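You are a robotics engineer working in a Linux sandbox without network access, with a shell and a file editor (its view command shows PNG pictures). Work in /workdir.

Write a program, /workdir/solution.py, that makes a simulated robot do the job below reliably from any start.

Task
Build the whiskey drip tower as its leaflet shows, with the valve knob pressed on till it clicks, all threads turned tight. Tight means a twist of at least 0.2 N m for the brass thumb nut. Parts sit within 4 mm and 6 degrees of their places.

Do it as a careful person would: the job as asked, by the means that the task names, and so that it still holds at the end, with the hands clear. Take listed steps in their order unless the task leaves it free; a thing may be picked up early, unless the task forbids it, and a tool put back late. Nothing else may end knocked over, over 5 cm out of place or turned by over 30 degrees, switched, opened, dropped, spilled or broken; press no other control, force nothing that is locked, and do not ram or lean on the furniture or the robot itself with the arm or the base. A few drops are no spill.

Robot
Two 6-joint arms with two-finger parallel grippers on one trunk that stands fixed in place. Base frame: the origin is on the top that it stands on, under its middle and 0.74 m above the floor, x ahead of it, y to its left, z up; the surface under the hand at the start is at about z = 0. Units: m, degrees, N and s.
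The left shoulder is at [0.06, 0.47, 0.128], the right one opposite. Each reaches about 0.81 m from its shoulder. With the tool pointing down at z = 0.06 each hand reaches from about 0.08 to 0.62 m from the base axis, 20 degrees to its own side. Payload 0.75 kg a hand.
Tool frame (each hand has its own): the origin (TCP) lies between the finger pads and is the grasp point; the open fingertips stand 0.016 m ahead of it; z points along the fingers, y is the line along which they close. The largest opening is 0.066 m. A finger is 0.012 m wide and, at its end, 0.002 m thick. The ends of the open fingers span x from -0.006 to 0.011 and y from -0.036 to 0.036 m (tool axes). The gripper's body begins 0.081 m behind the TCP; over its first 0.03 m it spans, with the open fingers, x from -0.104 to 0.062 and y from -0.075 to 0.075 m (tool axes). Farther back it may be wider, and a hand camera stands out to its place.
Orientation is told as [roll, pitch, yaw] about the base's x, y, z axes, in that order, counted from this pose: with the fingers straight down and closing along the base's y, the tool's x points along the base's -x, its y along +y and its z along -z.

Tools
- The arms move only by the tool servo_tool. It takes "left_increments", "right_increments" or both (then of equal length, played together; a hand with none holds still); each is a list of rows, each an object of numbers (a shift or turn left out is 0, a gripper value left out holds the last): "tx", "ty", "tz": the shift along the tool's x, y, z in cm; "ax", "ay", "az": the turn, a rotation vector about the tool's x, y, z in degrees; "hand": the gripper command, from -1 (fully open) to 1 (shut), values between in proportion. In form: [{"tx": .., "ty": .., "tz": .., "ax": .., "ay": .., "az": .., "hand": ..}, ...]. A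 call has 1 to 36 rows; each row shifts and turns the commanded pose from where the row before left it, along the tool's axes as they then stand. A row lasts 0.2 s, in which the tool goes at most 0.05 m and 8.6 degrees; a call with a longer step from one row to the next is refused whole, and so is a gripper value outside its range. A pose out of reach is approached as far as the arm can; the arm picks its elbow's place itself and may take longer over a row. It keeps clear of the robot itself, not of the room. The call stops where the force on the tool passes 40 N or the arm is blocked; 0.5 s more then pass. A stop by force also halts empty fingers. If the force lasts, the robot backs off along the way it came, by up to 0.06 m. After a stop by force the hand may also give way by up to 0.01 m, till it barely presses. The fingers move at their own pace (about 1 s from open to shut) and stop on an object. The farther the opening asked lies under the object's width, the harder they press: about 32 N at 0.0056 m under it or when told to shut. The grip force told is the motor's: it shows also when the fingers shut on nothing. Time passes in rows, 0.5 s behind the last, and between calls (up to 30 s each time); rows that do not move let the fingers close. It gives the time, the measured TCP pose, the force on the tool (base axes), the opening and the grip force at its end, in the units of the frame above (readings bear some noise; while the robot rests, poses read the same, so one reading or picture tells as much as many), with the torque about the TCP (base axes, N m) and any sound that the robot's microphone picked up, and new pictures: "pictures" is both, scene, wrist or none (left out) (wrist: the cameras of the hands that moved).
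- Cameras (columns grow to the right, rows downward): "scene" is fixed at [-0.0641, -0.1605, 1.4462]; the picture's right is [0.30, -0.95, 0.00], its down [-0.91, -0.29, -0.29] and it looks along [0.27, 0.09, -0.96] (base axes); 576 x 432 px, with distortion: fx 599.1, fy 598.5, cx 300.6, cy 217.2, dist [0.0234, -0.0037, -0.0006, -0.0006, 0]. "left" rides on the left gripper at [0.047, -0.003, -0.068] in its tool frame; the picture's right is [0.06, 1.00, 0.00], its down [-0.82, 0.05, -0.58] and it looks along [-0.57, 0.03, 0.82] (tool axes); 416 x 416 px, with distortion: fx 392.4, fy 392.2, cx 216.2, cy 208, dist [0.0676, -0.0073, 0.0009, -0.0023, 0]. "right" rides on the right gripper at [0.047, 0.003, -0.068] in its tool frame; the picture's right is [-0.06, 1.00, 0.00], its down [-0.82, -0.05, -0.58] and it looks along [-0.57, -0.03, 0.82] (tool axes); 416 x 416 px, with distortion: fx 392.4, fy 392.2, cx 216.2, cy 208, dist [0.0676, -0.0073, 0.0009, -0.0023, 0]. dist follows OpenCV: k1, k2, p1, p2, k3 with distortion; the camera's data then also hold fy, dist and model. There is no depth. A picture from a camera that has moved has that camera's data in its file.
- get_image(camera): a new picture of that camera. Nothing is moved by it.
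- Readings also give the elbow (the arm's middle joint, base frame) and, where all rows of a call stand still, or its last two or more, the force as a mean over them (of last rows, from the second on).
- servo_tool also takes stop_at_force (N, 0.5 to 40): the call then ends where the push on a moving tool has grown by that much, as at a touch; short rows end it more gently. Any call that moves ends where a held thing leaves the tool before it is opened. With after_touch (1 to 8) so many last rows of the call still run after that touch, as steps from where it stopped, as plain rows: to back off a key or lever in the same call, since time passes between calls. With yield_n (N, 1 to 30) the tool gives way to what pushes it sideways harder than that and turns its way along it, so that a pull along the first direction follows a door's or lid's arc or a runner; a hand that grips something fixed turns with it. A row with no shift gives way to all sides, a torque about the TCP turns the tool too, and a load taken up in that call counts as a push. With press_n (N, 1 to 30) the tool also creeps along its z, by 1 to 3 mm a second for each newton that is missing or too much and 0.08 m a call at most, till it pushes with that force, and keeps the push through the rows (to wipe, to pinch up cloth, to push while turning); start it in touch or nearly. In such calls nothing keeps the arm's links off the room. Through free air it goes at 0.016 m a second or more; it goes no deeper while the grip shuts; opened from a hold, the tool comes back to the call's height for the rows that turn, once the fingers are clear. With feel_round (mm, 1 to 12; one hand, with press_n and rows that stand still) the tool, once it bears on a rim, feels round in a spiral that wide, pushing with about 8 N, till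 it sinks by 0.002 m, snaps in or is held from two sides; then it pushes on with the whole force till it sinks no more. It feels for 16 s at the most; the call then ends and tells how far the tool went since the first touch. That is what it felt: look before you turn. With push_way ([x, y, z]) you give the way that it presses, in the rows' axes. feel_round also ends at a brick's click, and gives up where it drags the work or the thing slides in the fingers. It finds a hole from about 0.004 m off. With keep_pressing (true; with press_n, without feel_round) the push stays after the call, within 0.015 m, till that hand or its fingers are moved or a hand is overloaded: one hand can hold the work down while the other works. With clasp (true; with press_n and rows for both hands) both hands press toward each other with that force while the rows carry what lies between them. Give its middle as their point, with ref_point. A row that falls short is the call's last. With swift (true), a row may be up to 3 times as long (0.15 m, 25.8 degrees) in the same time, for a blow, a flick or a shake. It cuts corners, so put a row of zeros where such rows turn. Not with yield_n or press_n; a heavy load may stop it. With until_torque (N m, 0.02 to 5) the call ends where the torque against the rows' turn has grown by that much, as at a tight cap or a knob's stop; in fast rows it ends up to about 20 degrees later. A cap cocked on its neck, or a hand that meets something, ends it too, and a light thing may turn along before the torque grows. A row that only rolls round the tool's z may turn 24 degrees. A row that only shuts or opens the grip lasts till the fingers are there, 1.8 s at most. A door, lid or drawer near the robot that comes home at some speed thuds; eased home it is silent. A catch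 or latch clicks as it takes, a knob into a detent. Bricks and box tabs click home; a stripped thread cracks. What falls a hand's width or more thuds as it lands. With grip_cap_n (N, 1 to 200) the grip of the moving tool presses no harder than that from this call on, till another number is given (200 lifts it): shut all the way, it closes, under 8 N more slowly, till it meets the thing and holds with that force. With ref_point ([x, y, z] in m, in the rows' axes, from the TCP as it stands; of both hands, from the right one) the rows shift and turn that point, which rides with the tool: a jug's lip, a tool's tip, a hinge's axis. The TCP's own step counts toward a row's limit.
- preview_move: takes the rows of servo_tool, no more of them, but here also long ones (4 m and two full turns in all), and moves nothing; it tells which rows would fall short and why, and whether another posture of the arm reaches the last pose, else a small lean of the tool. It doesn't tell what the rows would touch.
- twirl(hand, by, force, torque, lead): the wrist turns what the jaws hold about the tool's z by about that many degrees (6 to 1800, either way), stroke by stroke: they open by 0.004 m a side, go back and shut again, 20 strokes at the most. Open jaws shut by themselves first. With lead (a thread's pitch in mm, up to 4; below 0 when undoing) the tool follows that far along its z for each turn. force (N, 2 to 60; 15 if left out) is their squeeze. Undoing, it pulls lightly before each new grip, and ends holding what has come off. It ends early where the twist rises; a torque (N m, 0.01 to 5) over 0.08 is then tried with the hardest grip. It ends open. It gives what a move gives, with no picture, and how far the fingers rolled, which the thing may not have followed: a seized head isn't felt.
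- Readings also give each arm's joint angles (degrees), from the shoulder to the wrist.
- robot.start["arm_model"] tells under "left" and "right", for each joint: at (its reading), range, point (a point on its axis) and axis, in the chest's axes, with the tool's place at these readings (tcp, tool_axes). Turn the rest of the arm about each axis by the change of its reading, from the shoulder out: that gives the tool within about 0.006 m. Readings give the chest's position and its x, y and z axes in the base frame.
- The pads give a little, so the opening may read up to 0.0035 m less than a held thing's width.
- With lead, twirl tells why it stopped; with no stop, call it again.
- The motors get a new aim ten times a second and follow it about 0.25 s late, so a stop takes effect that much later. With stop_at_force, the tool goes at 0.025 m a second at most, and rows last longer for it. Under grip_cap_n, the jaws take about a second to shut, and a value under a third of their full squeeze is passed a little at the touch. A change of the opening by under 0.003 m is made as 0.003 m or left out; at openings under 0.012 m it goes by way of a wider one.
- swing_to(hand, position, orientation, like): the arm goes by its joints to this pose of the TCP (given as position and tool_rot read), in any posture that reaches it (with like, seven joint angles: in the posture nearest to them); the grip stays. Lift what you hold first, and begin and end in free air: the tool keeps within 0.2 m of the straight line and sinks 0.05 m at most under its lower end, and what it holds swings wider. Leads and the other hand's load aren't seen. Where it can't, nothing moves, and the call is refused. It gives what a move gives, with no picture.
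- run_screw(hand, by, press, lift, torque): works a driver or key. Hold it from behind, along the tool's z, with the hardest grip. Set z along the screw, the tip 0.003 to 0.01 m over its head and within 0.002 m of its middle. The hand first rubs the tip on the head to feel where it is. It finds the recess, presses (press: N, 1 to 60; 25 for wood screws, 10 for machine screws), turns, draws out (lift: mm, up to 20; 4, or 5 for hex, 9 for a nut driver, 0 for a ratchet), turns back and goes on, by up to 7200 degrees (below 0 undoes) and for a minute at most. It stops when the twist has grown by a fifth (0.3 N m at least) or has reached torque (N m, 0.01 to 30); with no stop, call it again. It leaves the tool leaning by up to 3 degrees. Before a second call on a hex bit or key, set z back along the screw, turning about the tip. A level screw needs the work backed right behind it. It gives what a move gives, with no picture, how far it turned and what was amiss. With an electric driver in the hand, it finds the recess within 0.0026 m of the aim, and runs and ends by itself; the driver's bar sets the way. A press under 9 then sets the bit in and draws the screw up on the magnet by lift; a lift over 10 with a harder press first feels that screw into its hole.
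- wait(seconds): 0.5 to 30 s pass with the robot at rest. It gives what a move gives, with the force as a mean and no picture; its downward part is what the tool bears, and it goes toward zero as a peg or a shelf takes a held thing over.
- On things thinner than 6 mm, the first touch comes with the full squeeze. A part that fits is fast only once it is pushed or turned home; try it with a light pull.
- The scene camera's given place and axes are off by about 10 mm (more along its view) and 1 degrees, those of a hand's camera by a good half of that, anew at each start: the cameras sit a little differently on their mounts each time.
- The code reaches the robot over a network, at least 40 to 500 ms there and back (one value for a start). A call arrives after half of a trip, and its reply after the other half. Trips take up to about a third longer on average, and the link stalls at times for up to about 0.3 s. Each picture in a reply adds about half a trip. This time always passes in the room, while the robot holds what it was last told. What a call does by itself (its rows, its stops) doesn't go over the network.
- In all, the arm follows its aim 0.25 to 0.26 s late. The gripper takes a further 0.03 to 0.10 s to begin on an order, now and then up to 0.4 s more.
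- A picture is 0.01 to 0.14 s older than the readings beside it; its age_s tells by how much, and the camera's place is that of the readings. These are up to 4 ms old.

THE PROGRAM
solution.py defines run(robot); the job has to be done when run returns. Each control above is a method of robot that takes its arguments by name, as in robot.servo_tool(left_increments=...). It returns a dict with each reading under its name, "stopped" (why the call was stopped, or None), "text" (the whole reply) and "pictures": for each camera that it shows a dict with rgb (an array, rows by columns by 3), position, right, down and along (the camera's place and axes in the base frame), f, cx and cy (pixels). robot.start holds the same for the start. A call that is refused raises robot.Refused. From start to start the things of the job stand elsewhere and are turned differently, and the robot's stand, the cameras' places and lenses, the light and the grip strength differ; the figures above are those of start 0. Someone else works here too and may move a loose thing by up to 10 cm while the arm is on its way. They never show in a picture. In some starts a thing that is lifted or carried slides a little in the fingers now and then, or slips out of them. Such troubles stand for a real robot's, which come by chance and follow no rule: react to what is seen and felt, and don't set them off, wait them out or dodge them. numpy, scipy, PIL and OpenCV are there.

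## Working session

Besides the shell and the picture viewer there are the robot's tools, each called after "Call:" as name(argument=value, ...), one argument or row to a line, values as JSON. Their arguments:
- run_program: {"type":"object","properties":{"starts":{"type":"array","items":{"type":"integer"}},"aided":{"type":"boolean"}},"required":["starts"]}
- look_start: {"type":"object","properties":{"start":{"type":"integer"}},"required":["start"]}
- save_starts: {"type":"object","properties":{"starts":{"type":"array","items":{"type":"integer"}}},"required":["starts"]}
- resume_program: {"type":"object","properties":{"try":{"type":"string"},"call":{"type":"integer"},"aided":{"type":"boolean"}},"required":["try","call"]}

Start 0 reads:
t: 0.0
left_position: [0.3306, 0.1217, 0.2212]
left_tool_rot: [0.8, 0.6, -0.4]
left_wrist_force: [-0.4, 0.5, 0.6]
left_moment: [-0.02, 0.0, 0.0]
left_grip_width: 0.0659
left_grip_force: 0.0
left_joint angles: [52.2, 17.2, 0.0, 68.2, 0.0, 95.6, 51.8]
left_elbow: [0.149, 0.3549, 0.3971]
right_position: [0.3, -0.1857, 0.2703]
right_tool_rot: [-0.7, 0.5, 0.1]
right_wrist_force: [-0.1, -0.7, 0.7]
right_moment: [0.02, -0.03, -0.03]
right_grip_width: 0.0659
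right_grip_force: 0.1
right_joint angles: [49.9, 3.7, 0.0, 77.4, -0.1, 99.8, 49.7]
right_elbow: [0.1109, -0.4099, 0.4239]
chest position: [-0.0, 0.0001, 0.1281]
chest axes: [[1.0, -0.0002, 0.0], [0.0002, 1.0, 0.0], [0.0, 0.0, 1.0]]
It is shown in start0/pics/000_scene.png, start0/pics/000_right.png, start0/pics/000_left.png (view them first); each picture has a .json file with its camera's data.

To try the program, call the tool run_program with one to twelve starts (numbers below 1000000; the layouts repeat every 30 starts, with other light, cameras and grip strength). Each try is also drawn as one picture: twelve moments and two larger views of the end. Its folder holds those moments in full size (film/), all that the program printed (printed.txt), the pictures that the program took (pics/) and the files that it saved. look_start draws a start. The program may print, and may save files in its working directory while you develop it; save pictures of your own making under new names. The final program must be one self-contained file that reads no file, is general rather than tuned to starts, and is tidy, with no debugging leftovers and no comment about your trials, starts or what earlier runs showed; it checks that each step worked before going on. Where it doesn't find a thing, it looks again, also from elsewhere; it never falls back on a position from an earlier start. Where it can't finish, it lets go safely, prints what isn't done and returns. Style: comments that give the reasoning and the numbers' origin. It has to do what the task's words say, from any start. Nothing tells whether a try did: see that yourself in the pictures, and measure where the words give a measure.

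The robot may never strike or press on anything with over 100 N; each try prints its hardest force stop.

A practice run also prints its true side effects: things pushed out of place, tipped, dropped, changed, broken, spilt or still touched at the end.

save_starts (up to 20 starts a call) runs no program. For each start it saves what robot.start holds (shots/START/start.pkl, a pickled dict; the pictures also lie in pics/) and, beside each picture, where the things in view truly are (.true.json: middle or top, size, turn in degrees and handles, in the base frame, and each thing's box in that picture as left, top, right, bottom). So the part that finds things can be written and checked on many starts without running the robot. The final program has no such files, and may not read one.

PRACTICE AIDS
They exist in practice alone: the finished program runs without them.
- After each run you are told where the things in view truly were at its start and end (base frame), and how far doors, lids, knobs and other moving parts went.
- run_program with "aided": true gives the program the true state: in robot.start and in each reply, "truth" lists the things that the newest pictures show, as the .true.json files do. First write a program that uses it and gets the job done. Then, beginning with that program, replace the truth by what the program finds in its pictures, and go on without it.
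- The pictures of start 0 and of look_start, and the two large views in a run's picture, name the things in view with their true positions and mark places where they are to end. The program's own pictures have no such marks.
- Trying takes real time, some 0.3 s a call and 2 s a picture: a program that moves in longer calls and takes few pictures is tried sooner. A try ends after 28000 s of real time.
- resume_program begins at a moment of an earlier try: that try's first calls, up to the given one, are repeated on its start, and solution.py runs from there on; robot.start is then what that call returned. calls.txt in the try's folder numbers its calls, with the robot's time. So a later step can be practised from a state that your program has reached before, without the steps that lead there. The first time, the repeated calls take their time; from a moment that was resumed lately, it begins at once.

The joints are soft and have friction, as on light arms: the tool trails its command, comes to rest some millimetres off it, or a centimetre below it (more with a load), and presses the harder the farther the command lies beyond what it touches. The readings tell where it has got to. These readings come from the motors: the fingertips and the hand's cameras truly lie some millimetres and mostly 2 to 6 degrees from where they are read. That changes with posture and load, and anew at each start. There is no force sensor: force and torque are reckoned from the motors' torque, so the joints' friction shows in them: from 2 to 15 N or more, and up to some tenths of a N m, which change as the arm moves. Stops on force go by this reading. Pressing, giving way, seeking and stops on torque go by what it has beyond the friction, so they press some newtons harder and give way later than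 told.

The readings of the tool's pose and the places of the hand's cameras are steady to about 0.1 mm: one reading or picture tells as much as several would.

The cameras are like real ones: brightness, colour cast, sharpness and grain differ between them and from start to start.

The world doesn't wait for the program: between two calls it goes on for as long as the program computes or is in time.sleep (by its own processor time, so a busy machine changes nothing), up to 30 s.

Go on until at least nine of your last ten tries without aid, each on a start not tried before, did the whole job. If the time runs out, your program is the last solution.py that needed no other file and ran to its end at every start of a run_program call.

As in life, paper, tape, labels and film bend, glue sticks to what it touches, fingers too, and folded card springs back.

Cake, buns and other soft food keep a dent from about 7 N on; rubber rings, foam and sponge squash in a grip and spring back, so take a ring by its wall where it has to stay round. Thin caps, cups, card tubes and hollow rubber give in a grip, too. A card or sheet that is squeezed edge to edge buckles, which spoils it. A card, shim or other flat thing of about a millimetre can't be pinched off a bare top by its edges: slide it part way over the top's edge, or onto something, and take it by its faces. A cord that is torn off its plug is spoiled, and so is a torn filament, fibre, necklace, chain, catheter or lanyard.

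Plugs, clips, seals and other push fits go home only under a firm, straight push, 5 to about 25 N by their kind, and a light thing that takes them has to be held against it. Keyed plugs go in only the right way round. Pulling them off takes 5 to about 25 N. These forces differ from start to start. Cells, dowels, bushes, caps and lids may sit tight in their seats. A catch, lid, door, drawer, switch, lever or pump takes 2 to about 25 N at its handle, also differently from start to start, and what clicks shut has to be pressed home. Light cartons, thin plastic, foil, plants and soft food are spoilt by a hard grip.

```bash
cd /workdir; ls -laR . | head -50; cat start0/pics/*.json; nproc; free -g; python3 -V
```

```text
.:
total 16
drwxr-xr-x  4 agent agent 4096 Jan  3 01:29 .
drwxr-xr-x 22 root  root  4096 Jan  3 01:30 ..
drwxr-xr-x  2 agent agent 4096 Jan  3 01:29 pics
drwxr-xr-x  3 agent agent 4096 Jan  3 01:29 start0

./pics:
total 8
drwxr-xr-x 2 agent agent 4096 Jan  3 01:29 .
drwxr-xr-x 4 agent agent 4096 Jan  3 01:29 ..

./start0:
total 12
drwxr-xr-x 3 agent agent 4096 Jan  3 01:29 .
drwxr-xr-x 4 agent agent 4096 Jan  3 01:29 ..
drwxr-xr-x 2 agent agent 4096 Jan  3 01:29 pics

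./start0/pics:
total 892
drwxr-xr-x 2 agent agent   4096 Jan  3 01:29 .
drwxr-xr-x 3 agent agent   4096 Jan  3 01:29 ..
-rw-r--r-- 1 agent agent    276 Jan  1  1970 000_left.json
-rw-r--r-- 1 agent agent 270087 Jan  1  1970 000_left.png
-rw-r--r-- 1 agent agent    277 Jan  1  1970 000_right.json
-rw-r--r-- 1 agent agent 223280 Jan  1  1970 000_right.png
-rw-r--r-- 1 agent agent    280 Jan  1  1970 000_scene.json
-rw-r--r-- 1 agent agent 395150 Jan  1  1970 000_scene.png
{"position": [0.2838, 0.1187, 0.2903], "right": [-0.0528, 0.9985, 0.014], "down": [0.8225, 0.0356, 0.5678], "along": [0.5664, 0.0414, -0.8231], "f": 392.4, "cx": 216.2, "cy": 208.0, "fy": 392.2, "dist": [0.0676, -0.0073, 0.0009, -0.0023, 0], "model": "radial", "age_s": 0.048}{"position": [0.255, -0.1832, 0.3389], "right": [0.0581, 0.9983, -0.0138], "down": [0.8213, -0.04, 0.5691], "along": [0.5675, -0.0445, -0.8222], "f": 392.4, "cx": 216.2, "cy": 208.0, "fy": 392.2, "dist": [0.0676, -0.0073, 0.0009, -0.0023, 0], "model": "radial", "age_s": 0.019}{"position": [-0.0641, -0.1605, 1.4462], "right": [0.3024, -0.9532, 0.0], "down": [-0.9128, -0.2895, -0.2881], "along": [0.2746, 0.0871, -0.9576], "f": 599.1, "cx": 300.6, "cy": 217.2, "fy": 598.5, "dist": [0.0234, -0.0037, -0.0006, -0.0006, 0], "model": "radial", "age_s": 0.101}2
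               total        used        free      shared  buff/cache   available
Mem:               3           0           3           0           0           3
Swap:              0           0           0
Python 3.13.15
```

View /workdir/start0/pics/000_scene.png

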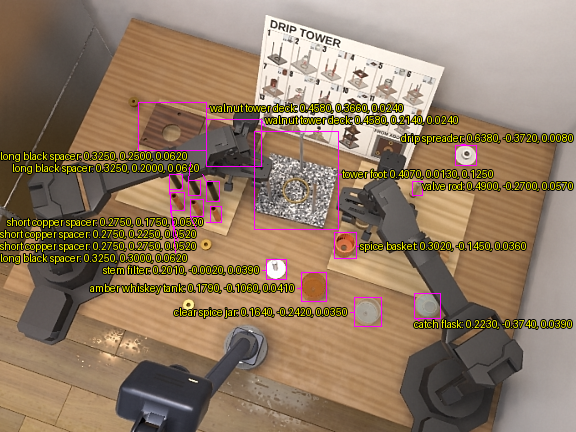

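View /workdir/start0/pics/000_right.png

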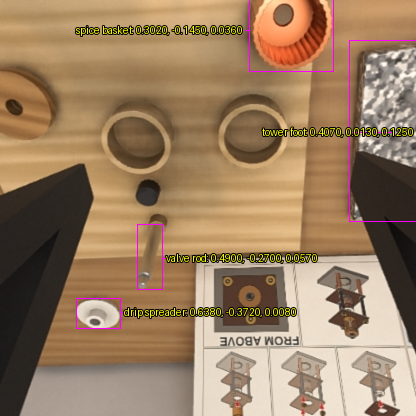

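View /workdir/start0/pics/000_left.png

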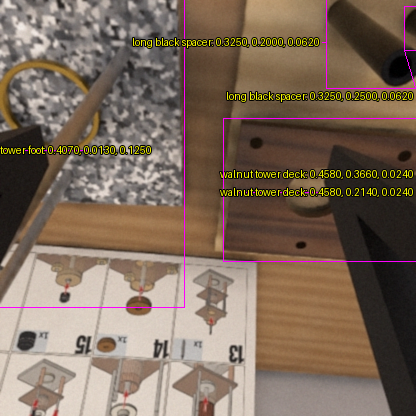

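Call:
save_starts(
  starts=[0,1,2,3,4,5,6,7,8,9,10,11,12,13,14,15,16,17,18,19],
)

```text
shots/0: start.pkl, pics/000_scene.true.json, pics/000_right.true.json, pics/000_left.true.json
shots/1: start.pkl, pics/000_scene.true.json, pics/000_right.true.json, pics/000_left.true.json
shots/2: start.pkl, pics/000_scene.true.json, pics/000_right.true.json, pics/000_left.true.json
shots/3: start.pkl, pics/000_scene.true.json, pics/000_right.true.json, pics/000_left.true.json
shots/4: start.pkl, pics/000_scene.true.json, pics/000_right.true.json, pics/000_left.true.json
shots/5: start.pkl, pics/000_scene.true.json, pics/000_right.true.json, pics/000_left.true.json
shots/6: start.pkl, pics/000_scene.true.json, pics/000_right.true.json, pics/000_left.true.json
shots/7: start.pkl, pics/000_scene.true.json, pics/000_right.true.json, pics/000_left.true.json
shots/8: start.pkl, pics/000_scene.true.json, pics/000_right.true.json, pics/000_left.true.json
shots/9: start.pkl, pics/000_scene.true.json, pics/000_right.true.json, pics/000_left.true.json
shots/10: start.pkl, pics/000_scene.true.json, pics/000_right.true.json, pics/000_left.true.json
shots/11: start.pkl, pics/000_scene.true.json, pics/000_right.true.json, pics/000_left.true.json
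shots/12: start.pkl, pics/000_scene.true.json, pics/000_right.true.json, pics/000_left.true.json
shots/13: start.pkl, pics/000_scene.true.json, pics/000_right.true.json, pics/000_left.true.json
shots/14: start.pkl, pics/000_scene.true.json, pics/000_right.true.json, pics/000_left.true.json
shots/15: start.pkl, pics/000_scene.true.json, pics/000_right.true.json, pics/000_left.true.json
shots/16: start.pkl, pics/000_scene.true.json, pics/000_right.true.json, pics/000_left.true.json
shots/17: start.pkl, pics/000_scene.true.json, pics/000_right.true.json, pics/000_left.true.json
shots/18: start.pkl, pics/000_scene.true.json, pics/000_right.true.json, pics/000_left.true.json
shots/19: start.pkl, pics/000_scene.true.json, pics/000_right.true.json, pics/000_left.true.json
```

Call:
look_start(
  start=1,
)

```text
t: 0.0
left_position: [0.2882, 0.0082, 0.2217]
left_tool_rot: [0.9, 0.4, -0.3]
left_wrist_force: [0.2, 1.4, -0.9]
left_moment: [0.0, 0.01, 0.03]
left_grip_width: 0.0659
left_grip_force: 0.1
left_joint angles: [63.7, 39.0, 0.0, 32.0, 0.0, 110.0, 63.4]
left_elbow: [0.164, 0.2592, 0.324]
right_position: [0.2953, -0.2966, 0.2906]
right_tool_rot: [-0.5, 0.6, 0.1]
right_wrist_force: [0.3, -0.5, -0.3]
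right_moment: [0.0, -0.01, 0.02]
right_grip_width: 0.0659
right_grip_force: 0.1
right_joint angles: [36.5, -11.2, 0.0, 90.3, 0.0, 101.6, 36.3]
right_elbow: [0.0601, -0.47, 0.434]
chest position: [0.0001, 0.0002, 0.128]
chest axes: [[1.0, -0.0002, 0.0], [0.0002, 1.0, 0.0], [0.0, 0.0, 1.0]]
pictures: runs/002_start1/pics/000_scene.png, runs/002_start1/pics/000_right.png, runs/002_start1/pics/000_left.png
```

```bash
cd /workdir; cat shots/0/pics/000_scene.true.json; echo; python3 -c "
import pickle
d=pickle.load(open('shots/0/start.pkl','rb'))
for k,v in d.items():
    if k=='pictures':
        for c,p in v.items():
            print(c,{a:(b.shape if a=='rgb' else b) for a,b in p.items()})
    else: print(k,':',v)
"; pip list 2>/dev/null; which gcc g++ cc
```

```text
{"time_s": 0.0, "things": [{"name": "tower foot", "centre": [0.407, 0.013, 0.125], "size": [0.18, 0.16, 0.25], "yaw": -86.0, "tilt": 0, "foot_top_z": [0.0, 0.25], "box": [254, 131, 338, 229]}, {"name": "catch flask", "centre": [0.223, -0.374, 0.039], "size": [0.056, 0.056, 0.068], "yaw": 129.0, "tilt": 13, "foot_top_z": [-0.003, 0.081], "box": [414, 293, 440, 318]}, {"name": "short copper spacer", "centre": [0.275, 0.175, 0.052], "size": [0.016, 0.016, 0.088], "yaw": -90.0, "tilt": 0, "foot_top_z": [0.008, 0.096], "box": [210, 206, 221, 222]}, {"name": "long black spacer", "centre": [0.325, 0.2, 0.062], "size": [0.016, 0.016, 0.108], "yaw": -90.0, "tilt": 0, "foot_top_z": [0.008, 0.116], "box": [206, 181, 219, 201]}, {"name": "short copper spacer", "centre": [0.275, 0.225, 0.052], "size": [0.016, 0.016, 0.088], "yaw": -90.0, "tilt": 0, "foot_top_z": [0.008, 0.096], "box": [190, 199, 203, 216]}, {"name": "long black spacer", "centre": [0.325, 0.25, 0.062], "size": [0.016, 0.016, 0.108], "yaw": -90.0, "tilt":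 0, "foot_top_z": [0.008, 0.116], "box": [188, 180, 200, 195]}, {"name": "short copper spacer", "centre": [0.275, 0.275, 0.052], "size": [0.016, 0.016, 0.088], "yaw": -90.0, "tilt": 0, "foot_top_z": [0.008, 0.096], "box": [170, 192, 184, 210]}, {"name": "long black spacer", "centre": [0.325, 0.3, 0.062], "size": [0.016, 0.016, 0.108], "yaw": -90.0, "tilt": 0, "foot_top_z": [0.008, 0.116], "box": [169, 174, 182, 189]}, {"name": "walnut tower deck", "centre": [0.458, 0.366, 0.024], "size": [0.136, 0.123, 0.008], "yaw": -90.0, "tilt": 0, "foot_top_z": [0.02, 0.028], "box": [138, 102, 206, 150]}, {"name": "walnut tower deck", "centre": [0.458, 0.214, 0.024], "size": [0.136, 0.123, 0.008], "yaw": -90.0, "tilt": 0, "foot_top_z": [0.02, 0.028], "box": [206, 119, 261, 166]}, {"name": "clear spice jar", "centre": [0.164, -0.242, 0.035], "size": [0.058, 0.058, 0.07], "yaw": 119.0, "tilt": 0, "foot_top_z": [0.0, 0.07], "box": [354, 297, 381, 326]}, {"name": "stem filter", "centre": [0.201, -0.002, 0.039], "size": [0.05, 0.05, 0.078], "yaw": -81.0, "tilt": 0, "foot_top_z": [0.0, 0.078], "box": [266, 259, 286, 279]}, {"name": "spice basket", "centre": [0.302, -0.145, 0.036], "size": [0.05, 0.05, 0.056], "yaw": 157.0, "tilt": 0, "foot_top_z": [0.008, 0.064], "box": [334, 232, 356, 258]}, {"name": "drip spreader", "centre": [0.638, -0.372, 0.008], "size": [0.054, 0.054, 0.016], "yaw": -95.0, "tilt": 0, "foot_top_z": [0.0, 0.016], "box": [455, 145, 476, 165]}, {"name": "amber whiskey tank", "centre": [0.179, -0.106, 0.041], "size": [0.058, 0.058, 0.082], "yaw": -107.0, "tilt": 0, "foot_top_z": [0.0, 0.082], "box": [301, 272, 326, 301]}, {"name": "valve rod", "centre": [0.49, -0.27, 0.057], "size": [0.012, 0.012, 0.091], "yaw": -90.0, "tilt": 0, "foot_top_z": [0.011, 0.102], "box": [412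, 181, 422, 195]}]}
stopped : None
text : t: 0.0
left_position: [0.3306, 0.1217, 0.2212]
left_tool_rot: [0.8, 0.6, -0.4]
left_wrist_force: [-0.4, 0.5, 0.6]
left_moment: [-0.02, 0.0, 0.0]
left_grip_width: 0.0659
left_grip_force: 0.0
left_joint angles: [52.2, 17.2, 0.0, 68.2, 0.0, 95.6, 51.8]
left_elbow: [0.149, 0.3549, 0.3971]
right_position: [0.3, -0.1857, 0.2703]
right_tool_rot: [-0.7, 0.5, 0.1]
right_wrist_force: [-0.1, -0.7, 0.7]
right_moment: [0.02, -0.03, -0.03]
right_grip_width: 0.0659
right_grip_force: 0.1
right_joint angles: [49.9, 3.7, 0.0, 77.4, -0.1, 99.8, 49.7]
right_elbow: [0.1109, -0.4099, 0.4239]
chest position: [-0.0, 0.0001, 0.1281]
chest axes: [[1.0, -0.0002, 0.0], [0.0002, 1.0, 0.0], [0.0, 0.0, 1.0]]
t : 0.0
left_position : [0.3306, 0.1217, 0.2212]
left_tool_rot : [0.8, 0.6, -0.4]
left_wrist_force : [-0.4, 0.5, 0.6]
left_moment : [-0.02, 0.0, 0.0]
left_grip_width : 0.0659
left_grip_force : 0.0
left_joint angles : [52.2, 17.2, 0.0, 68.2, 0.0, 95.6, 51.8]
left_elbow : [0.149, 0.3549, 0.3971]
right_position : [0.3, -0.1857, 0.2703]
right_tool_rot : [-0.7, 0.5, 0.1]
right_wrist_force : [-0.1, -0.7, 0.7]
right_moment : [0.02, -0.03, -0.03]
right_grip_width : 0.0659
right_grip_force : 0.1
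right_joint angles : [49.9, 3.7, 0.0, 77.4, -0.1, 99.8, 49.7]
right_elbow : [0.1109, -0.4099, 0.4239]
chest position : [-0.0, 0.0001, 0.1281]
chest axes : [[1.0, -0.0002, 0.0], [0.0002, 1.0, 0.0], [0.0, 0.0, 1.0]]
scene {'position': array([-0.0641, -0.1605,  1.4462]), 'right': array([ 0.3024, -0.9532,  0.    ]), 'down': array([-0.9128, -0.2895, -0.2881]), 'along': array([ 0.2746,  0.0871, -0.9576]), 'f': 599.1, 'cx': 300.6, 'cy': 217.2, 'fy': 598.5, 'dist': array([ 0.0234, -0.0037, -0.0006, -0.0006,  0.    ]), 'model': 'radial', 'age_s': 0.101, 'rgb': (432, 576, 3)}
right {'position': array([ 0.255 , -0.1832,  0.3389]), 'right': array([ 0.0581,  0.9983, -0.0138]), 'down': array([ 0.8213, -0.04  ,  0.5691]), 'along': array([ 0.5675, -0.0445, -0.8222]), 'f': 392.4, 'cx': 216.2, 'cy': 208.0, 'fy': 392.2, 'dist': array([ 0.0676, -0.0073,  0.0009, -0.0023,  0.    ]), 'model': 'radial', 'age_s': 0.019, 'rgb': (416, 416, 3)}
left {'position': array([0.2838, 0.1187, 0.2903]), 'right': array([-0.0528,  0.9985,  0.014 ]), 'down': array([0.8225, 0.0356, 0.5678]), 'along': array([ 0.5664,  0.0414, -0.8231]), 'f': 392.4, 'cx': 216.2, 'cy': 208.0, 'fy': 392.2, 'dist': array([ 0.0676, -0.0073,  0.0009, -0.0023,  0.    ]), 'model': 'radial', 'age_s': 0.048, 'rgb': (416, 416, 3)}
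arm_model : {'left': {'at': [52.17, 17.18, 0.0, 68.23, 0.0, 95.6, 51.76], 'range': [[-175.0, 175.0], [-104.0, 70.0], [0.0, 0.0], [2.0, 178.0], [-175.0, 175.0], [-105.0, 126.0], [-175.0, 175.0]], 'point': [[0.06, 0.47, -0.048], [0.06, 0.47, 0.0], [0.06, 0.47, 0.0], [0.1493, 0.3551, 0.2691], [0.2715, 0.1976, 0.285], [0.3327, 0.1189, 0.293], [0.3315, 0.1203, 0.1883]], 'axis': [[0.0, 0.0, -1.0], [0.7898, 0.6134, 0.0], [0.0, 0.0, 0.0], [0.7898, 0.6134, 0.0], [-0.6114, 0.7873, -0.08], [0.7898, 0.6134, -0.0001], [0.0109, -0.014, 0.9998]], 'slides': [False, False, False, False, False, False, False], 'tcp': [0.3306, 0.1217, 0.0933], 'tool_axes': [[-0.9999, 0.0063, 0.0102], [0.0065, 0.9999, 0.0139], [-0.0101, 0.014, -0.9999]]}, 'right': {'at': [49.87, 3.7, 0.0, 77.42, -0.06, 99.78, 49.68], 'range': [[-175.0, 175.0], [-104.0, 70.0], [0.0, 0.0], [2.0, 178.0], [-175.0, 175.0], [-105.0, 126.0], [-175.0, 175.0]], 'point': [[0.06, -0.47, -0.048], [0.06, -0.47, 0.0], [0.06, -0.47, 0.0], [0.1108, -0.4098, 0.2956], [0.2381, -0.2587, 0.3265], [0.3018, -0.1832, 0.3419], [0.3008, -0.1845, 0.2372]], 'axis': [[0.0, 0.0, 1.0], [-0.7646, 0.6445, 0.0], [0.0, 0.0, 0.0], [-0.7646, 0.6445, 0.0], [0.6368, 0.7554, 0.1545], [-0.7645, 0.6447, -0.0011], [-0.0093, -0.0126, -0.9999]], 'slides': [False, False, False, False, False, False, False], 'tcp': [0.3, -0.1857, 0.1422], 'tool_axes': [[-1.0, -0.0024, 0.0085], [-0.0025, 0.9999, -0.0126], [-0.0085, -0.0126, -0.9999]]}}which: no gcc in (/usr/local/sbin:/usr/local/bin:/usr/sbin:/usr/bin:/sbin:/bin)
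which: no g++ in (/usr/local/sbin:/usr/local/bin:/usr/sbin:/usr/bin:/sbin:/bin)
which: no cc in (/usr/local/sbin:/usr/local/bin:/usr/sbin:/usr/bin:/sbin:/bin)
```

View /workdir/runs/002_start1/pics/000_scene.png

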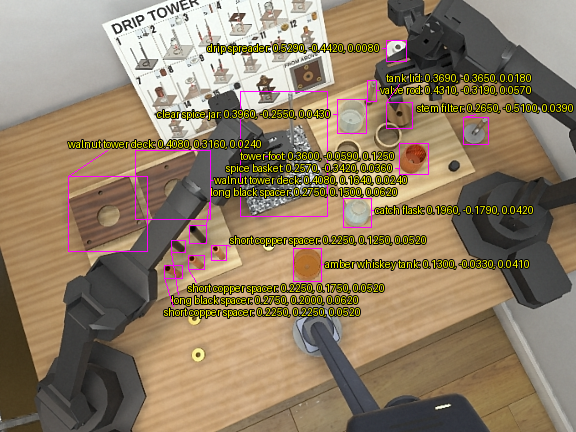

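```bash
cd /workdir; mkdir -p v; cat > show.py <<'E'
import sys,cv2,numpy as np
def mont(files,out,cols,scale=1.0):
    ims=[cv2.imread(f) if isinstance(f,str) else f for f in files]
    ims=[cv2.resize(i,None,fx=scale,fy=scale,interpolation=cv2.INTER_CUBIC) for i in ims]
    h=max(i.shape[0] for i in ims);w=max(i.shape[1] for i in ims)
    rows=(len(ims)+cols-1)//cols
    M=np.zeros((rows*h,cols*w,3),np.uint8)
    for k,i in enumerate(ims):
        M[(k//cols)*h:(k//cols)*h+i.shape[0],(k%cols)*w:(k%cols)*w+i.shape[1]]=i
    cv2.imwrite(out,M)
if __name__=='__main__':
    mont(sys.argv[4:],sys.argv[1],int(sys.argv[2]),float(sys.argv[3]))
E
ls shots/0/pics; python3 show.py v/a.png 1 2.5 shots/0/pics/000_scene.png;  python3 show.py v/b.png 3 1 shots/{1,2,3,4,5,6,7,8,9}/pics/000_scene.png; python3 -c "
import cv2,numpy,scipy,PIL;print(cv2.__version__,numpy.__version__,scipy.__version__,PIL.__version__)
import pkgutil;print([m.name for m in pkgutil.iter_modules() if 'site-packages' in str(m.module_finder)])"
```

```text
000_left.json
000_left.png
000_left.true.json
000_right.json
000_right.png
000_right.true.json
000_scene.json
000_scene.png
000_scene.true.json
4.12.0 2.3.5 1.16.1 12.3.0
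['OpenGL', 'PIL', 'absl', 'etils', 'fsspec', 'glfw', 'importlib_resources', 'mujoco', 'numpy', 'scipy', 'typing_extensions', 'zipp']
```

View /workdir/v/a.png

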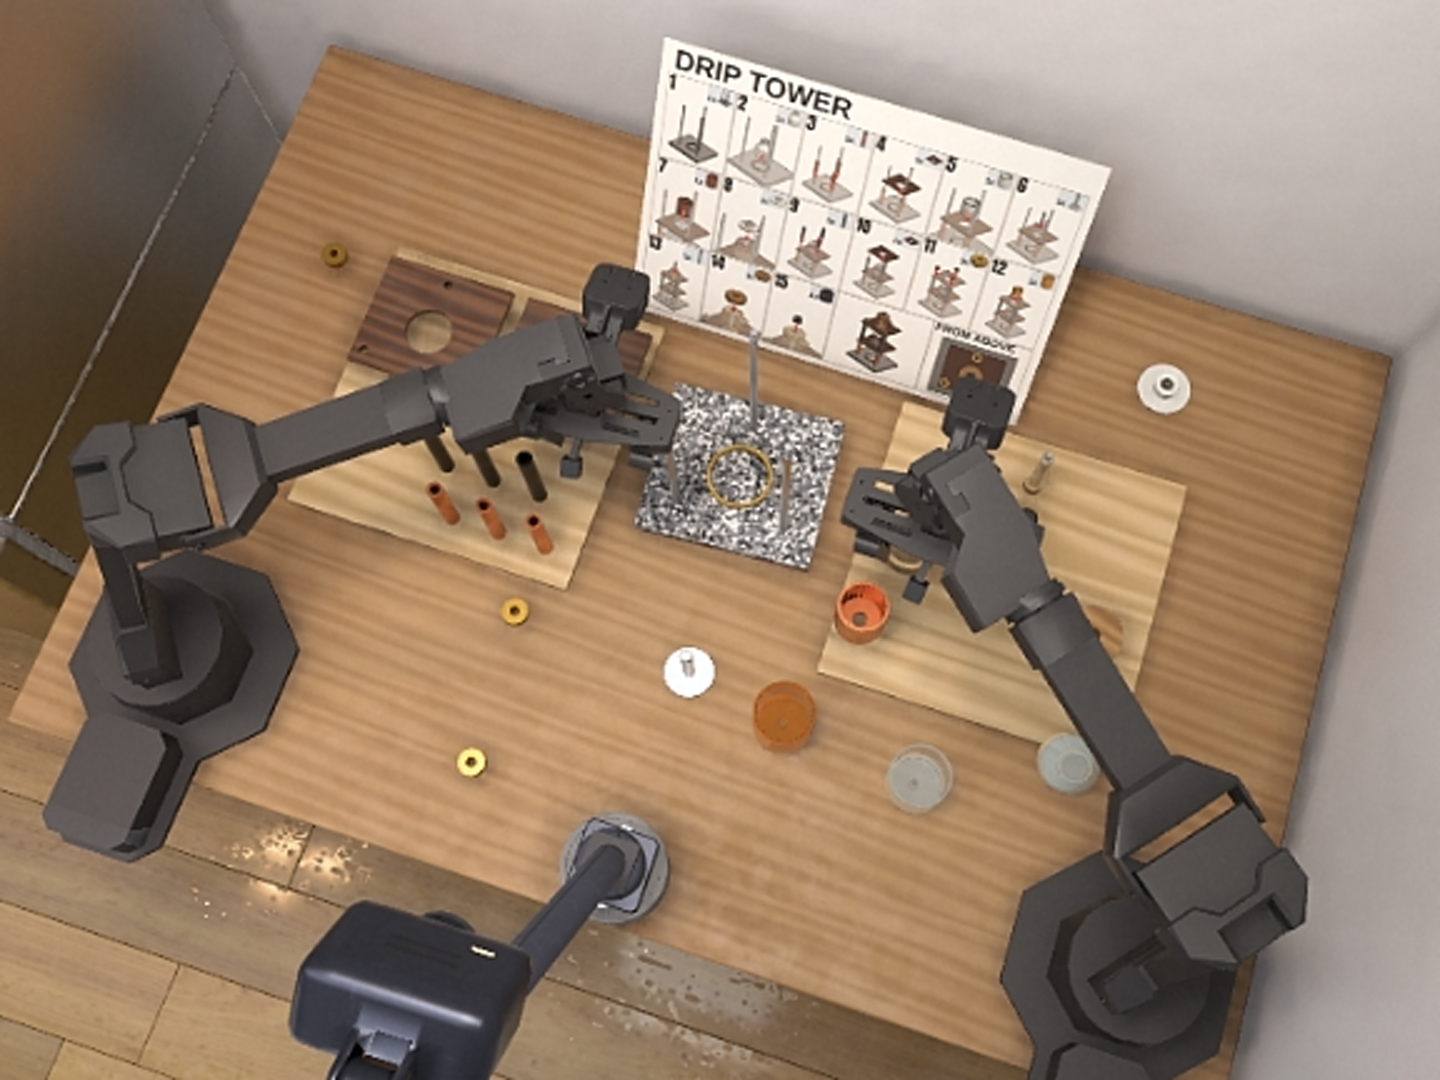

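View /workdir/v/b.png

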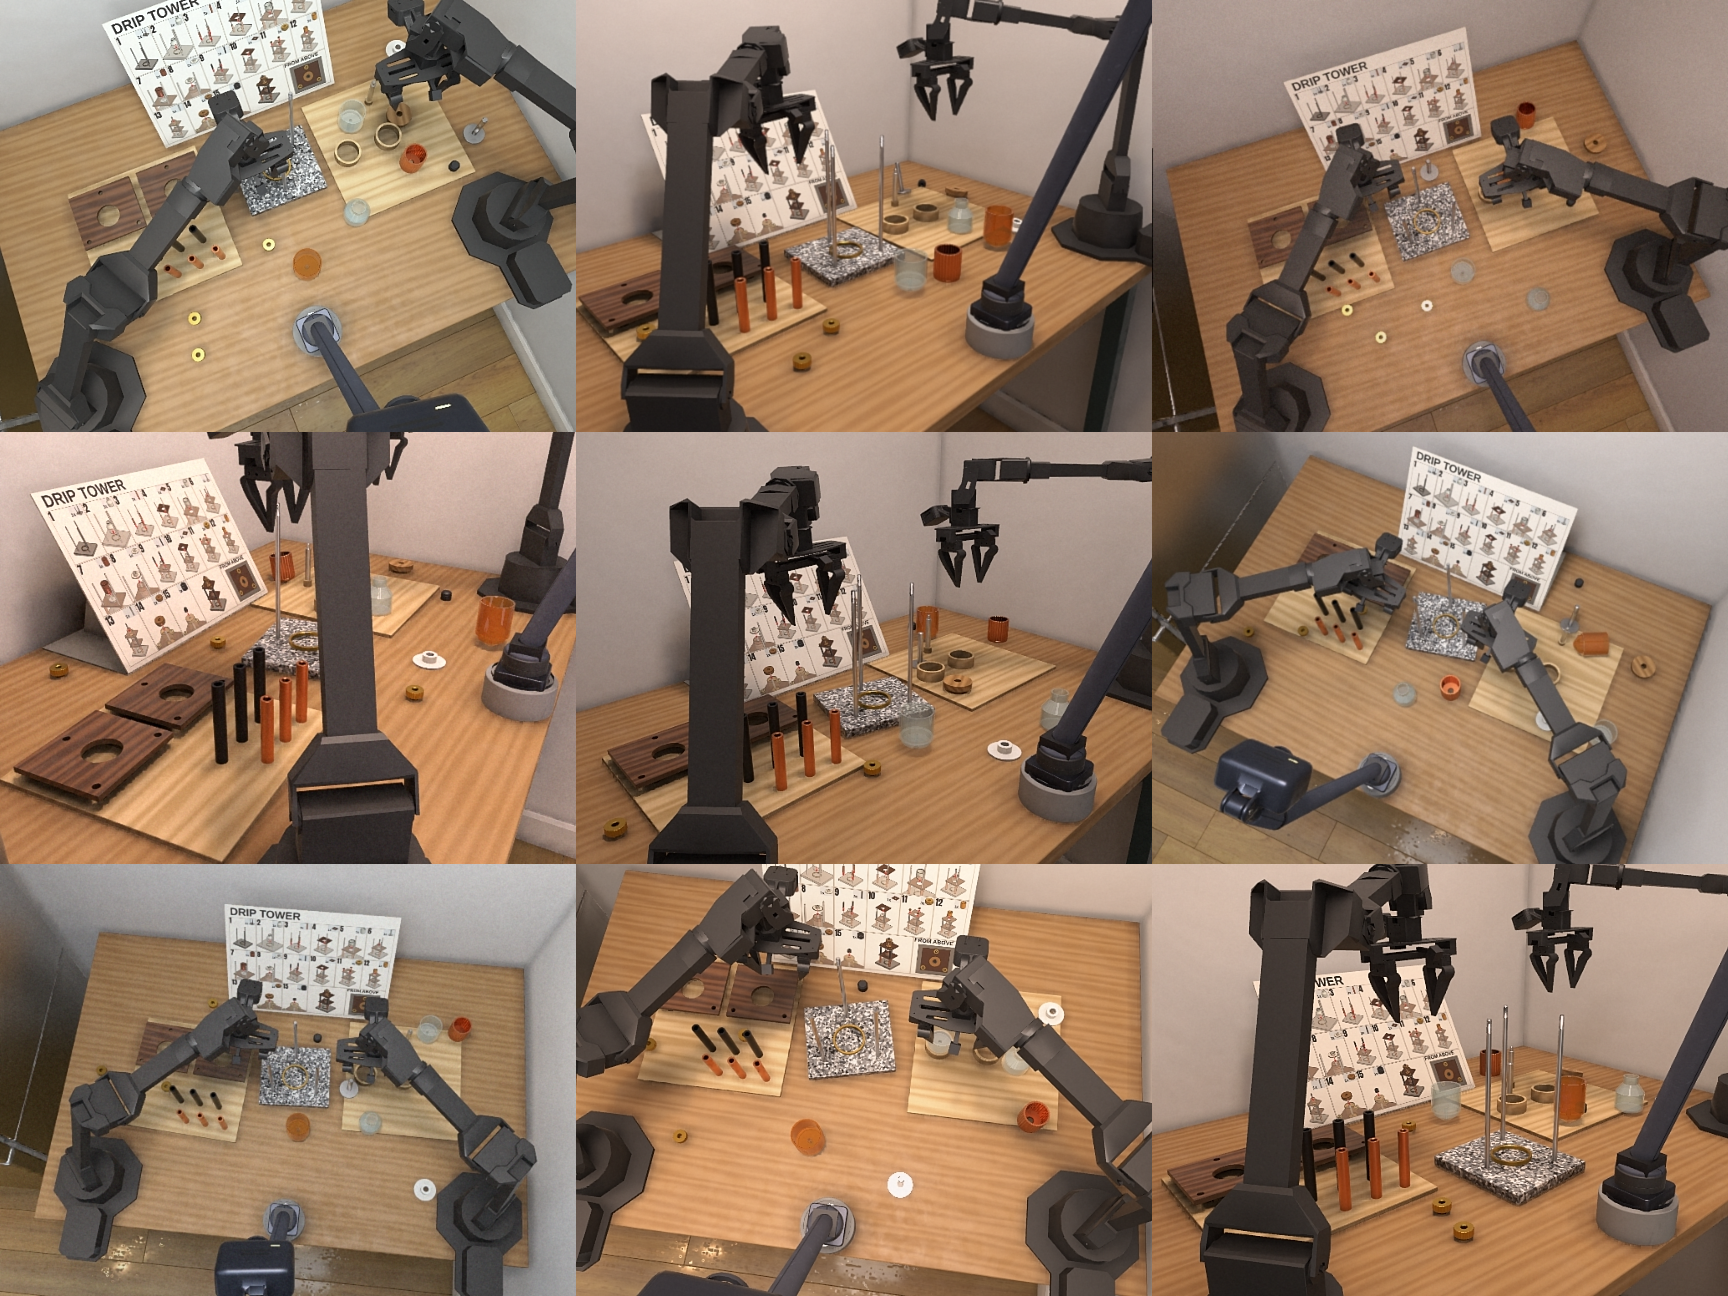

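Call:
save_starts(
  starts=[20,21,22,23,24,25,26,27,28,29,30,31,32,33,34,35,36,37,38,39],
)

```text
shots/20: start.pkl, pics/000_scene.true.json, pics/000_right.true.json, pics/000_left.true.json
shots/21: start.pkl, pics/000_scene.true.json, pics/000_right.true.json, pics/000_left.true.json
shots/22: start.pkl, pics/000_scene.true.json, pics/000_right.true.json, pics/000_left.true.json
shots/23: start.pkl, pics/000_scene.true.json, pics/000_right.true.json, pics/000_left.true.json
shots/24: start.pkl, pics/000_scene.true.json, pics/000_right.true.json, pics/000_left.true.json
shots/25: start.pkl, pics/000_scene.true.json, pics/000_right.true.json, pics/000_left.true.json
shots/26: start.pkl, pics/000_scene.true.json, pics/000_right.true.json, pics/000_left.true.json
shots/27: start.pkl, pics/000_scene.true.json, pics/000_right.true.json, pics/000_left.true.json
shots/28: start.pkl, pics/000_scene.true.json, pics/000_right.true.json, pics/000_left.true.json
shots/29: start.pkl, pics/000_scene.true.json, pics/000_right.true.json, pics/000_left.true.json
shots/30: start.pkl, pics/000_scene.true.json, pics/000_right.true.json, pics/000_left.true.json
shots/31: start.pkl, pics/000_scene.true.json, pics/000_right.true.json, pics/000_left.true.json
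shots/32: start.pkl, pics/000_scene.true.json, pics/000_right.true.json, pics/000_left.true.json
shots/33: start.pkl, pics/000_scene.true.json, pics/000_right.true.json, pics/000_left.true.json
shots/34: start.pkl, pics/000_scene.true.json, pics/000_right.true.json, pics/000_left.true.json
shots/35: start.pkl, pics/000_scene.true.json, pics/000_right.true.json, pics/000_left.true.json
shots/36: start.pkl, pics/000_scene.true.json, pics/000_right.true.json, pics/000_left.true.json
shots/37: start.pkl, pics/000_scene.true.json, pics/000_right.true.json, pics/000_left.true.json
shots/38: start.pkl, pics/000_scene.true.json, pics/000_right.true.json, pics/000_left.true.json
shots/39: start.pkl, pics/000_scene.true.json, pics/000_right.true.json, pics/000_left.true.json
```

```bash
cd /workdir; cat > tab.py <<'E'
import json,glob,pickle,collections,numpy as np
T=collections.defaultdict(list)
for s in range(30):
    seen={}
    for c in ('scene','left','right'):
        for t in json.load(open(f'shots/{s}/pics/000_{c}.true.json'))['things']:
            seen[(t['name'],tuple(t['centre']))]=t
    for t in seen.values(): T[t['name']].append((s,t))
for n,l in T.items():
    print(n,len(l),set(tuple(t['size']) for s,t in l), set(k for s,t in l for k in t))
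    if 'spacer' in n or 'deck' in n or 'rod' in n: 
        a=np.array([t['centre']+[t['yaw'],t['tilt']] for s,t in l]);print('  ',a.min(0),a.max(0));continue
    print('   '+' '.join(f"{s}:({t['centre'][0]:.2f},{t['centre'][1]:.2f},{t['centre'][2]*1000:.0f}"+(f",y{t['yaw']:.0f}" if 'foot' in n else '')+(f",T{t['tilt']}" if t['tilt'] else '')+")" for s,t in l))
E
python3 tab.py
```

```text
tower foot 30 {(0.18, 0.16, 0.25)} {'size', 'tilt', 'name', 'foot_top_z', 'box', 'yaw', 'centre'}
   0:(0.41,0.01,125,y-86) 1:(0.36,-0.06,125,y89) 2:(0.37,-0.01,125,y-94) 3:(0.38,0.01,125,y-90) 4:(0.35,0.00,125,y-80) 5:(0.38,0.01,125,y-106) 6:(0.41,0.02,125,y-77) 7:(0.37,0.01,125,y-87) 8:(0.38,0.02,125,y-77) 9:(0.23,0.01,125,y2) 10:(0.38,0.02,125,y-92) 11:(0.39,0.02,125,y13) 12:(0.41,0.00,125,y100) 13:(0.24,0.00,125,y79) 14:(0.39,0.01,125,y-22) 15:(0.38,0.00,125,y180) 16:(0.40,-0.01,125,y-96) 17:(0.43,-0.05,125,y-92) 18:(0.39,0.01,125,y-86) 19:(0.36,0.01,125,y-100) 20:(0.40,0.01,125,y-85) 21:(0.27,-0.00,125,y-10) 22:(0.24,-0.00,125,y1) 23:(0.36,0.03,125,y-92) 24:(0.38,0.01,125,y-90) 25:(0.40,0.00,125,y-91) 26:(0.35,0.02,125,y-102) 27:(0.42,0.02,125,y-91) 28:(0.31,0.01,125,y96) 29:(0.39,0.01,125,y-81)
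catch flask 30 {(0.056, 0.056, 0.068)} {'size', 'tilt', 'name', 'foot_top_z', 'box', 'yaw', 'centre'}
   0:(0.22,-0.37,39,T13) 1:(0.20,-0.18,42) 2:(0.29,-0.27,42) 3:(0.09,-0.18,34) 4:(0.30,-0.21,42) 5:(0.11,-0.19,34) 6:(0.20,0.03,34) 7:(0.26,-0.19,42) 8:(0.37,-0.33,42) 9:(0.24,-0.35,42) 10:(0.31,-0.13,42) 11:(0.17,0.09,34) 12:(0.66,-0.23,34) 13:(0.41,-0.34,42) 14:(0.27,-0.15,42) 15:(0.30,-0.25,42) 16:(0.26,-0.23,42) 17:(0.66,-0.32,34) 18:(0.18,-0.05,34) 19:(0.16,-0.17,34) 20:(0.37,-0.40,42) 21:(0.18,-0.27,34) 22:(0.21,-0.16,42) 23:(0.26,-0.18,42) 24:(0.28,-0.16,42) 25:(0.32,-0.29,42) 26:(0.22,-0.24,38,T11) 27:(0.25,-0.17,42) 28:(0.33,-0.27,42) 29:(0.24,0.04,34)
short copper spacer 83 {(0.016, 0.016, 0.088)} {'size', 'tilt', 'name', 'foot_top_z', 'yaw', 'centre'}
   [ 2.18e-01  1.07e-01  5.20e-02 -9.40e+01  0.00e+00] [ 2.75e-01  3.27e-01  5.20e-02 -8.60e+01  0.00e+00]
long black spacer 84 {(0.016, 0.016, 0.108)} {'size', 'tilt', 'name', 'foot_top_z', 'yaw', 'centre'}
   [ 2.70e-01  1.33e-01  6.20e-02 -9.40e+01  0.00e+00] [ 3.25e-01  3.36e-01  6.20e-02 -8.60e+01  0.00e+00]
walnut tower deck 60 {(0.136, 0.123, 0.008)} {'size', 'tilt', 'name', 'foot_top_z', 'yaw', 'centre'}
   [ 4.03e-01  1.50e-01  2.40e-02 -9.40e+01  0.00e+00] [ 4.58e-01  4.14e-01  2.40e-02 -8.60e+01  0.00e+00]
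clear spice jar 30 {(0.058, 0.058, 0.07)} {'size', 'tilt', 'name', 'foot_top_z', 'box', 'yaw', 'centre'}
   0:(0.16,-0.24,35) 1:(0.40,-0.26,43) 2:(0.19,-0.01,35) 3:(0.21,-0.03,35) 4:(0.39,-0.17,45) 5:(0.23,0.05,35) 6:(0.30,-0.44,35) 7:(0.52,-0.32,43) 8:(0.39,-0.17,45) 9:(0.45,-0.05,35) 10:(0.14,-0.05,35) 11:(0.33,-0.14,43) 12:(0.45,-0.18,43) 13:(0.42,0.03,35) 14:(0.41,-0.47,35) 15:(0.65,-0.34,35) 16:(0.15,-0.07,35) 17:(0.48,-0.26,43) 18:(0.45,-0.19,43) 19:(0.33,-0.21,43) 20:(0.57,-0.25,32,T42) 21:(0.14,-0.15,35) 22:(0.31,-0.41,43) 23:(0.17,-0.06,35) 24:(0.40,-0.35,43) 25:(0.22,0.05,35) 26:(0.17,0.04,35) 27:(0.18,-0.28,35) 28:(0.14,-0.13,35) 29:(0.53,-0.42,43)
stem filter 29 {(0.05, 0.05, 0.078)} {'size', 'tilt', 'name', 'foot_top_z', 'box', 'yaw', 'centre'}
   0:(0.20,-0.00,39) 1:(0.27,-0.51,39) 2:(0.56,-0.35,44,T15) 3:(0.50,-0.04,39) 4:(0.39,-0.33,47) 5:(0.45,-0.20,47) 6:(0.55,-0.27,45,T19) 7:(0.35,-0.13,47) 8:(0.10,-0.12,39) 9:(0.44,-0.21,47) 10:(0.53,-0.39,47) 11:(0.50,-0.40,47) 12:(0.11,-0.03,39) 14:(0.12,-0.26,39) 15:(0.56,-0.25,44,T15) 16:(0.48,-0.38,47) 17:(0.50,-0.37,47) 18:(0.56,-0.39,43,T11) 19:(0.17,-0.03,39) 20:(0.20,-0.06,39) 21:(0.61,-0.29,39) 22:(0.50,-0.28,44,T17) 23:(0.59,-0.26,39) 24:(0.51,-0.03,39) 25:(0.68,-0.30,39) 26:(0.35,-0.24,47) 27:(0.65,-0.29,39) 28:(0.41,-0.40,47) 29:(0.44,-0.18,47)
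spice basket 30 {(0.05, 0.05, 0.056)} {'size', 'tilt', 'name', 'foot_top_z', 'box', 'yaw', 'centre'}
   0:(0.30,-0.14,36) 1:(0.26,-0.34,36) 2:(0.18,-0.10,28) 3:(0.56,-0.34,33,T14) 4:(0.57,-0.29,32,T10) 5:(0.44,-0.48,28) 6:(0.26,-0.07,28) 7:(0.53,-0.41,36) 8:(0.25,-0.36,36) 9:(0.61,-0.33,28) 10:(0.44,-0.35,36) 11:(0.17,-0.24,28) 12:(0.33,-0.49,28) 13:(0.25,-0.44,33,T13) 14:(0.39,-0.33,36) 15:(0.20,-0.29,28) 16:(0.37,-0.50,28) 17:(0.24,-0.07,28) 18:(0.25,-0.33,36) 19:(0.23,-0.27,34,T16) 20:(0.33,-0.18,36) 21:(0.39,-0.49,28) 22:(0.39,-0.15,36) 23:(0.47,-0.40,36) 24:(0.17,0.06,28) 25:(0.37,-0.41,36) 26:(0.50,-0.04,28) 27:(0.25,0.09,28) 28:(0.45,-0.19,36) 29:(0.17,-0.15,28)
drip spreader 27 {(0.054, 0.054, 0.016)} {'size', 'tilt', 'name', 'foot_top_z', 'box', 'yaw', 'centre'}
   0:(0.64,-0.37,8) 1:(0.53,-0.44,8) 2:(0.22,-0.38,13,T10) 3:(0.39,-0.35,16) 4:(0.15,-0.06,8) 5:(0.12,-0.05,8) 6:(0.29,-0.31,16) 7:(0.11,-0.34,8) 8:(0.49,-0.40,16) 10:(0.22,-0.35,12,T9) 11:(0.17,-0.37,8) 12:(0.16,-0.29,8) 14:(0.53,-0.43,14,T13) 15:(0.53,-0.47,8) 16:(0.23,-0.46,8) 17:(0.26,-0.40,16) 18:(0.48,-0.38,16) 20:(0.29,-0.49,8) 21:(0.26,-0.19,16) 22:(0.17,-0.38,13,T11) 23:(0.32,-0.45,8) 24:(0.28,-0.41,16) 25:(0.14,-0.17,8) 26:(0.19,-0.39,8) 27:(0.20,-0.44,8) 28:(0.55,-0.40,14,T13) 29:(0.09,-0.32,8)
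amber whiskey tank 30 {(0.058, 0.058, 0.082)} {'size', 'tilt', 'name', 'foot_top_z', 'box', 'yaw', 'centre'}
   0:(0.18,-0.11,41) 1:(0.13,-0.03,41) 2:(0.20,-0.27,41) 3:(0.40,-0.22,52) 4:(0.08,-0.18,41) 5:(0.57,-0.35,41) 6:(0.50,-0.34,37,T90) 7:(0.23,-0.01,41) 8:(0.15,0.06,41) 9:(0.28,-0.20,49) 10:(0.12,-0.18,41) 11:(0.18,-0.12,41) 12:(0.25,0.01,41) 13:(0.60,-0.44,41) 14:(0.15,-0.02,41) 15:(0.23,0.05,41) 16:(0.45,-0.20,49) 17:(0.14,-0.27,41) 18:(0.23,-0.47,41) 19:(0.60,-0.35,41) 20:(0.13,-0.27,41) 21:(0.41,0.08,41) 22:(0.59,-0.33,41) 23:(0.26,-0.35,49) 24:(0.15,-0.23,41) 25:(0.49,-0.21,49) 26:(0.16,-0.05,41) 27:(0.45,-0.19,49) 28:(0.18,-0.30,41) 29:(0.30,-0.36,49)
valve rod 30 {(0.012, 0.012, 0.091)} {'size', 'tilt', 'name', 'foot_top_z', 'box', 'yaw', 'centre'}
   [ 4.31e-01 -3.20e-01  5.70e-02 -9.00e+01  0.00e+00] [ 4.9e-01 -2.7e-01  5.7e-02 -9.0e+01  0.0e+00]
tank lid 11 {(0.058, 0.058, 0.019)} {'size', 'tilt', 'name', 'foot_top_z', 'box', 'yaw', 'centre'}
   1:(0.37,-0.36,18) 9:(0.45,-0.43,15,T14) 12:(0.31,-0.34,18) 13:(0.55,-0.31,15,T14) 14:(0.58,-0.29,10) 15:(0.35,-0.33,18) 16:(0.30,-0.32,18) 18:(0.25,-0.23,18) 19:(0.40,-0.41,18) 25:(0.10,-0.02,10) 27:(0.39,-0.41,18)
brass thumb nut 6 {(0.026, 0.026, 0.015)} {'size', 'tilt', 'name', 'foot_top_z', 'yaw', 'centre'}
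   12:(0.32,0.15,16) 13:(0.16,0.28,8) 16:(0.22,0.09,8) 19:(0.56,0.32,8) 19:(0.16,0.13,8) 19:(0.08,0.30,8)
```

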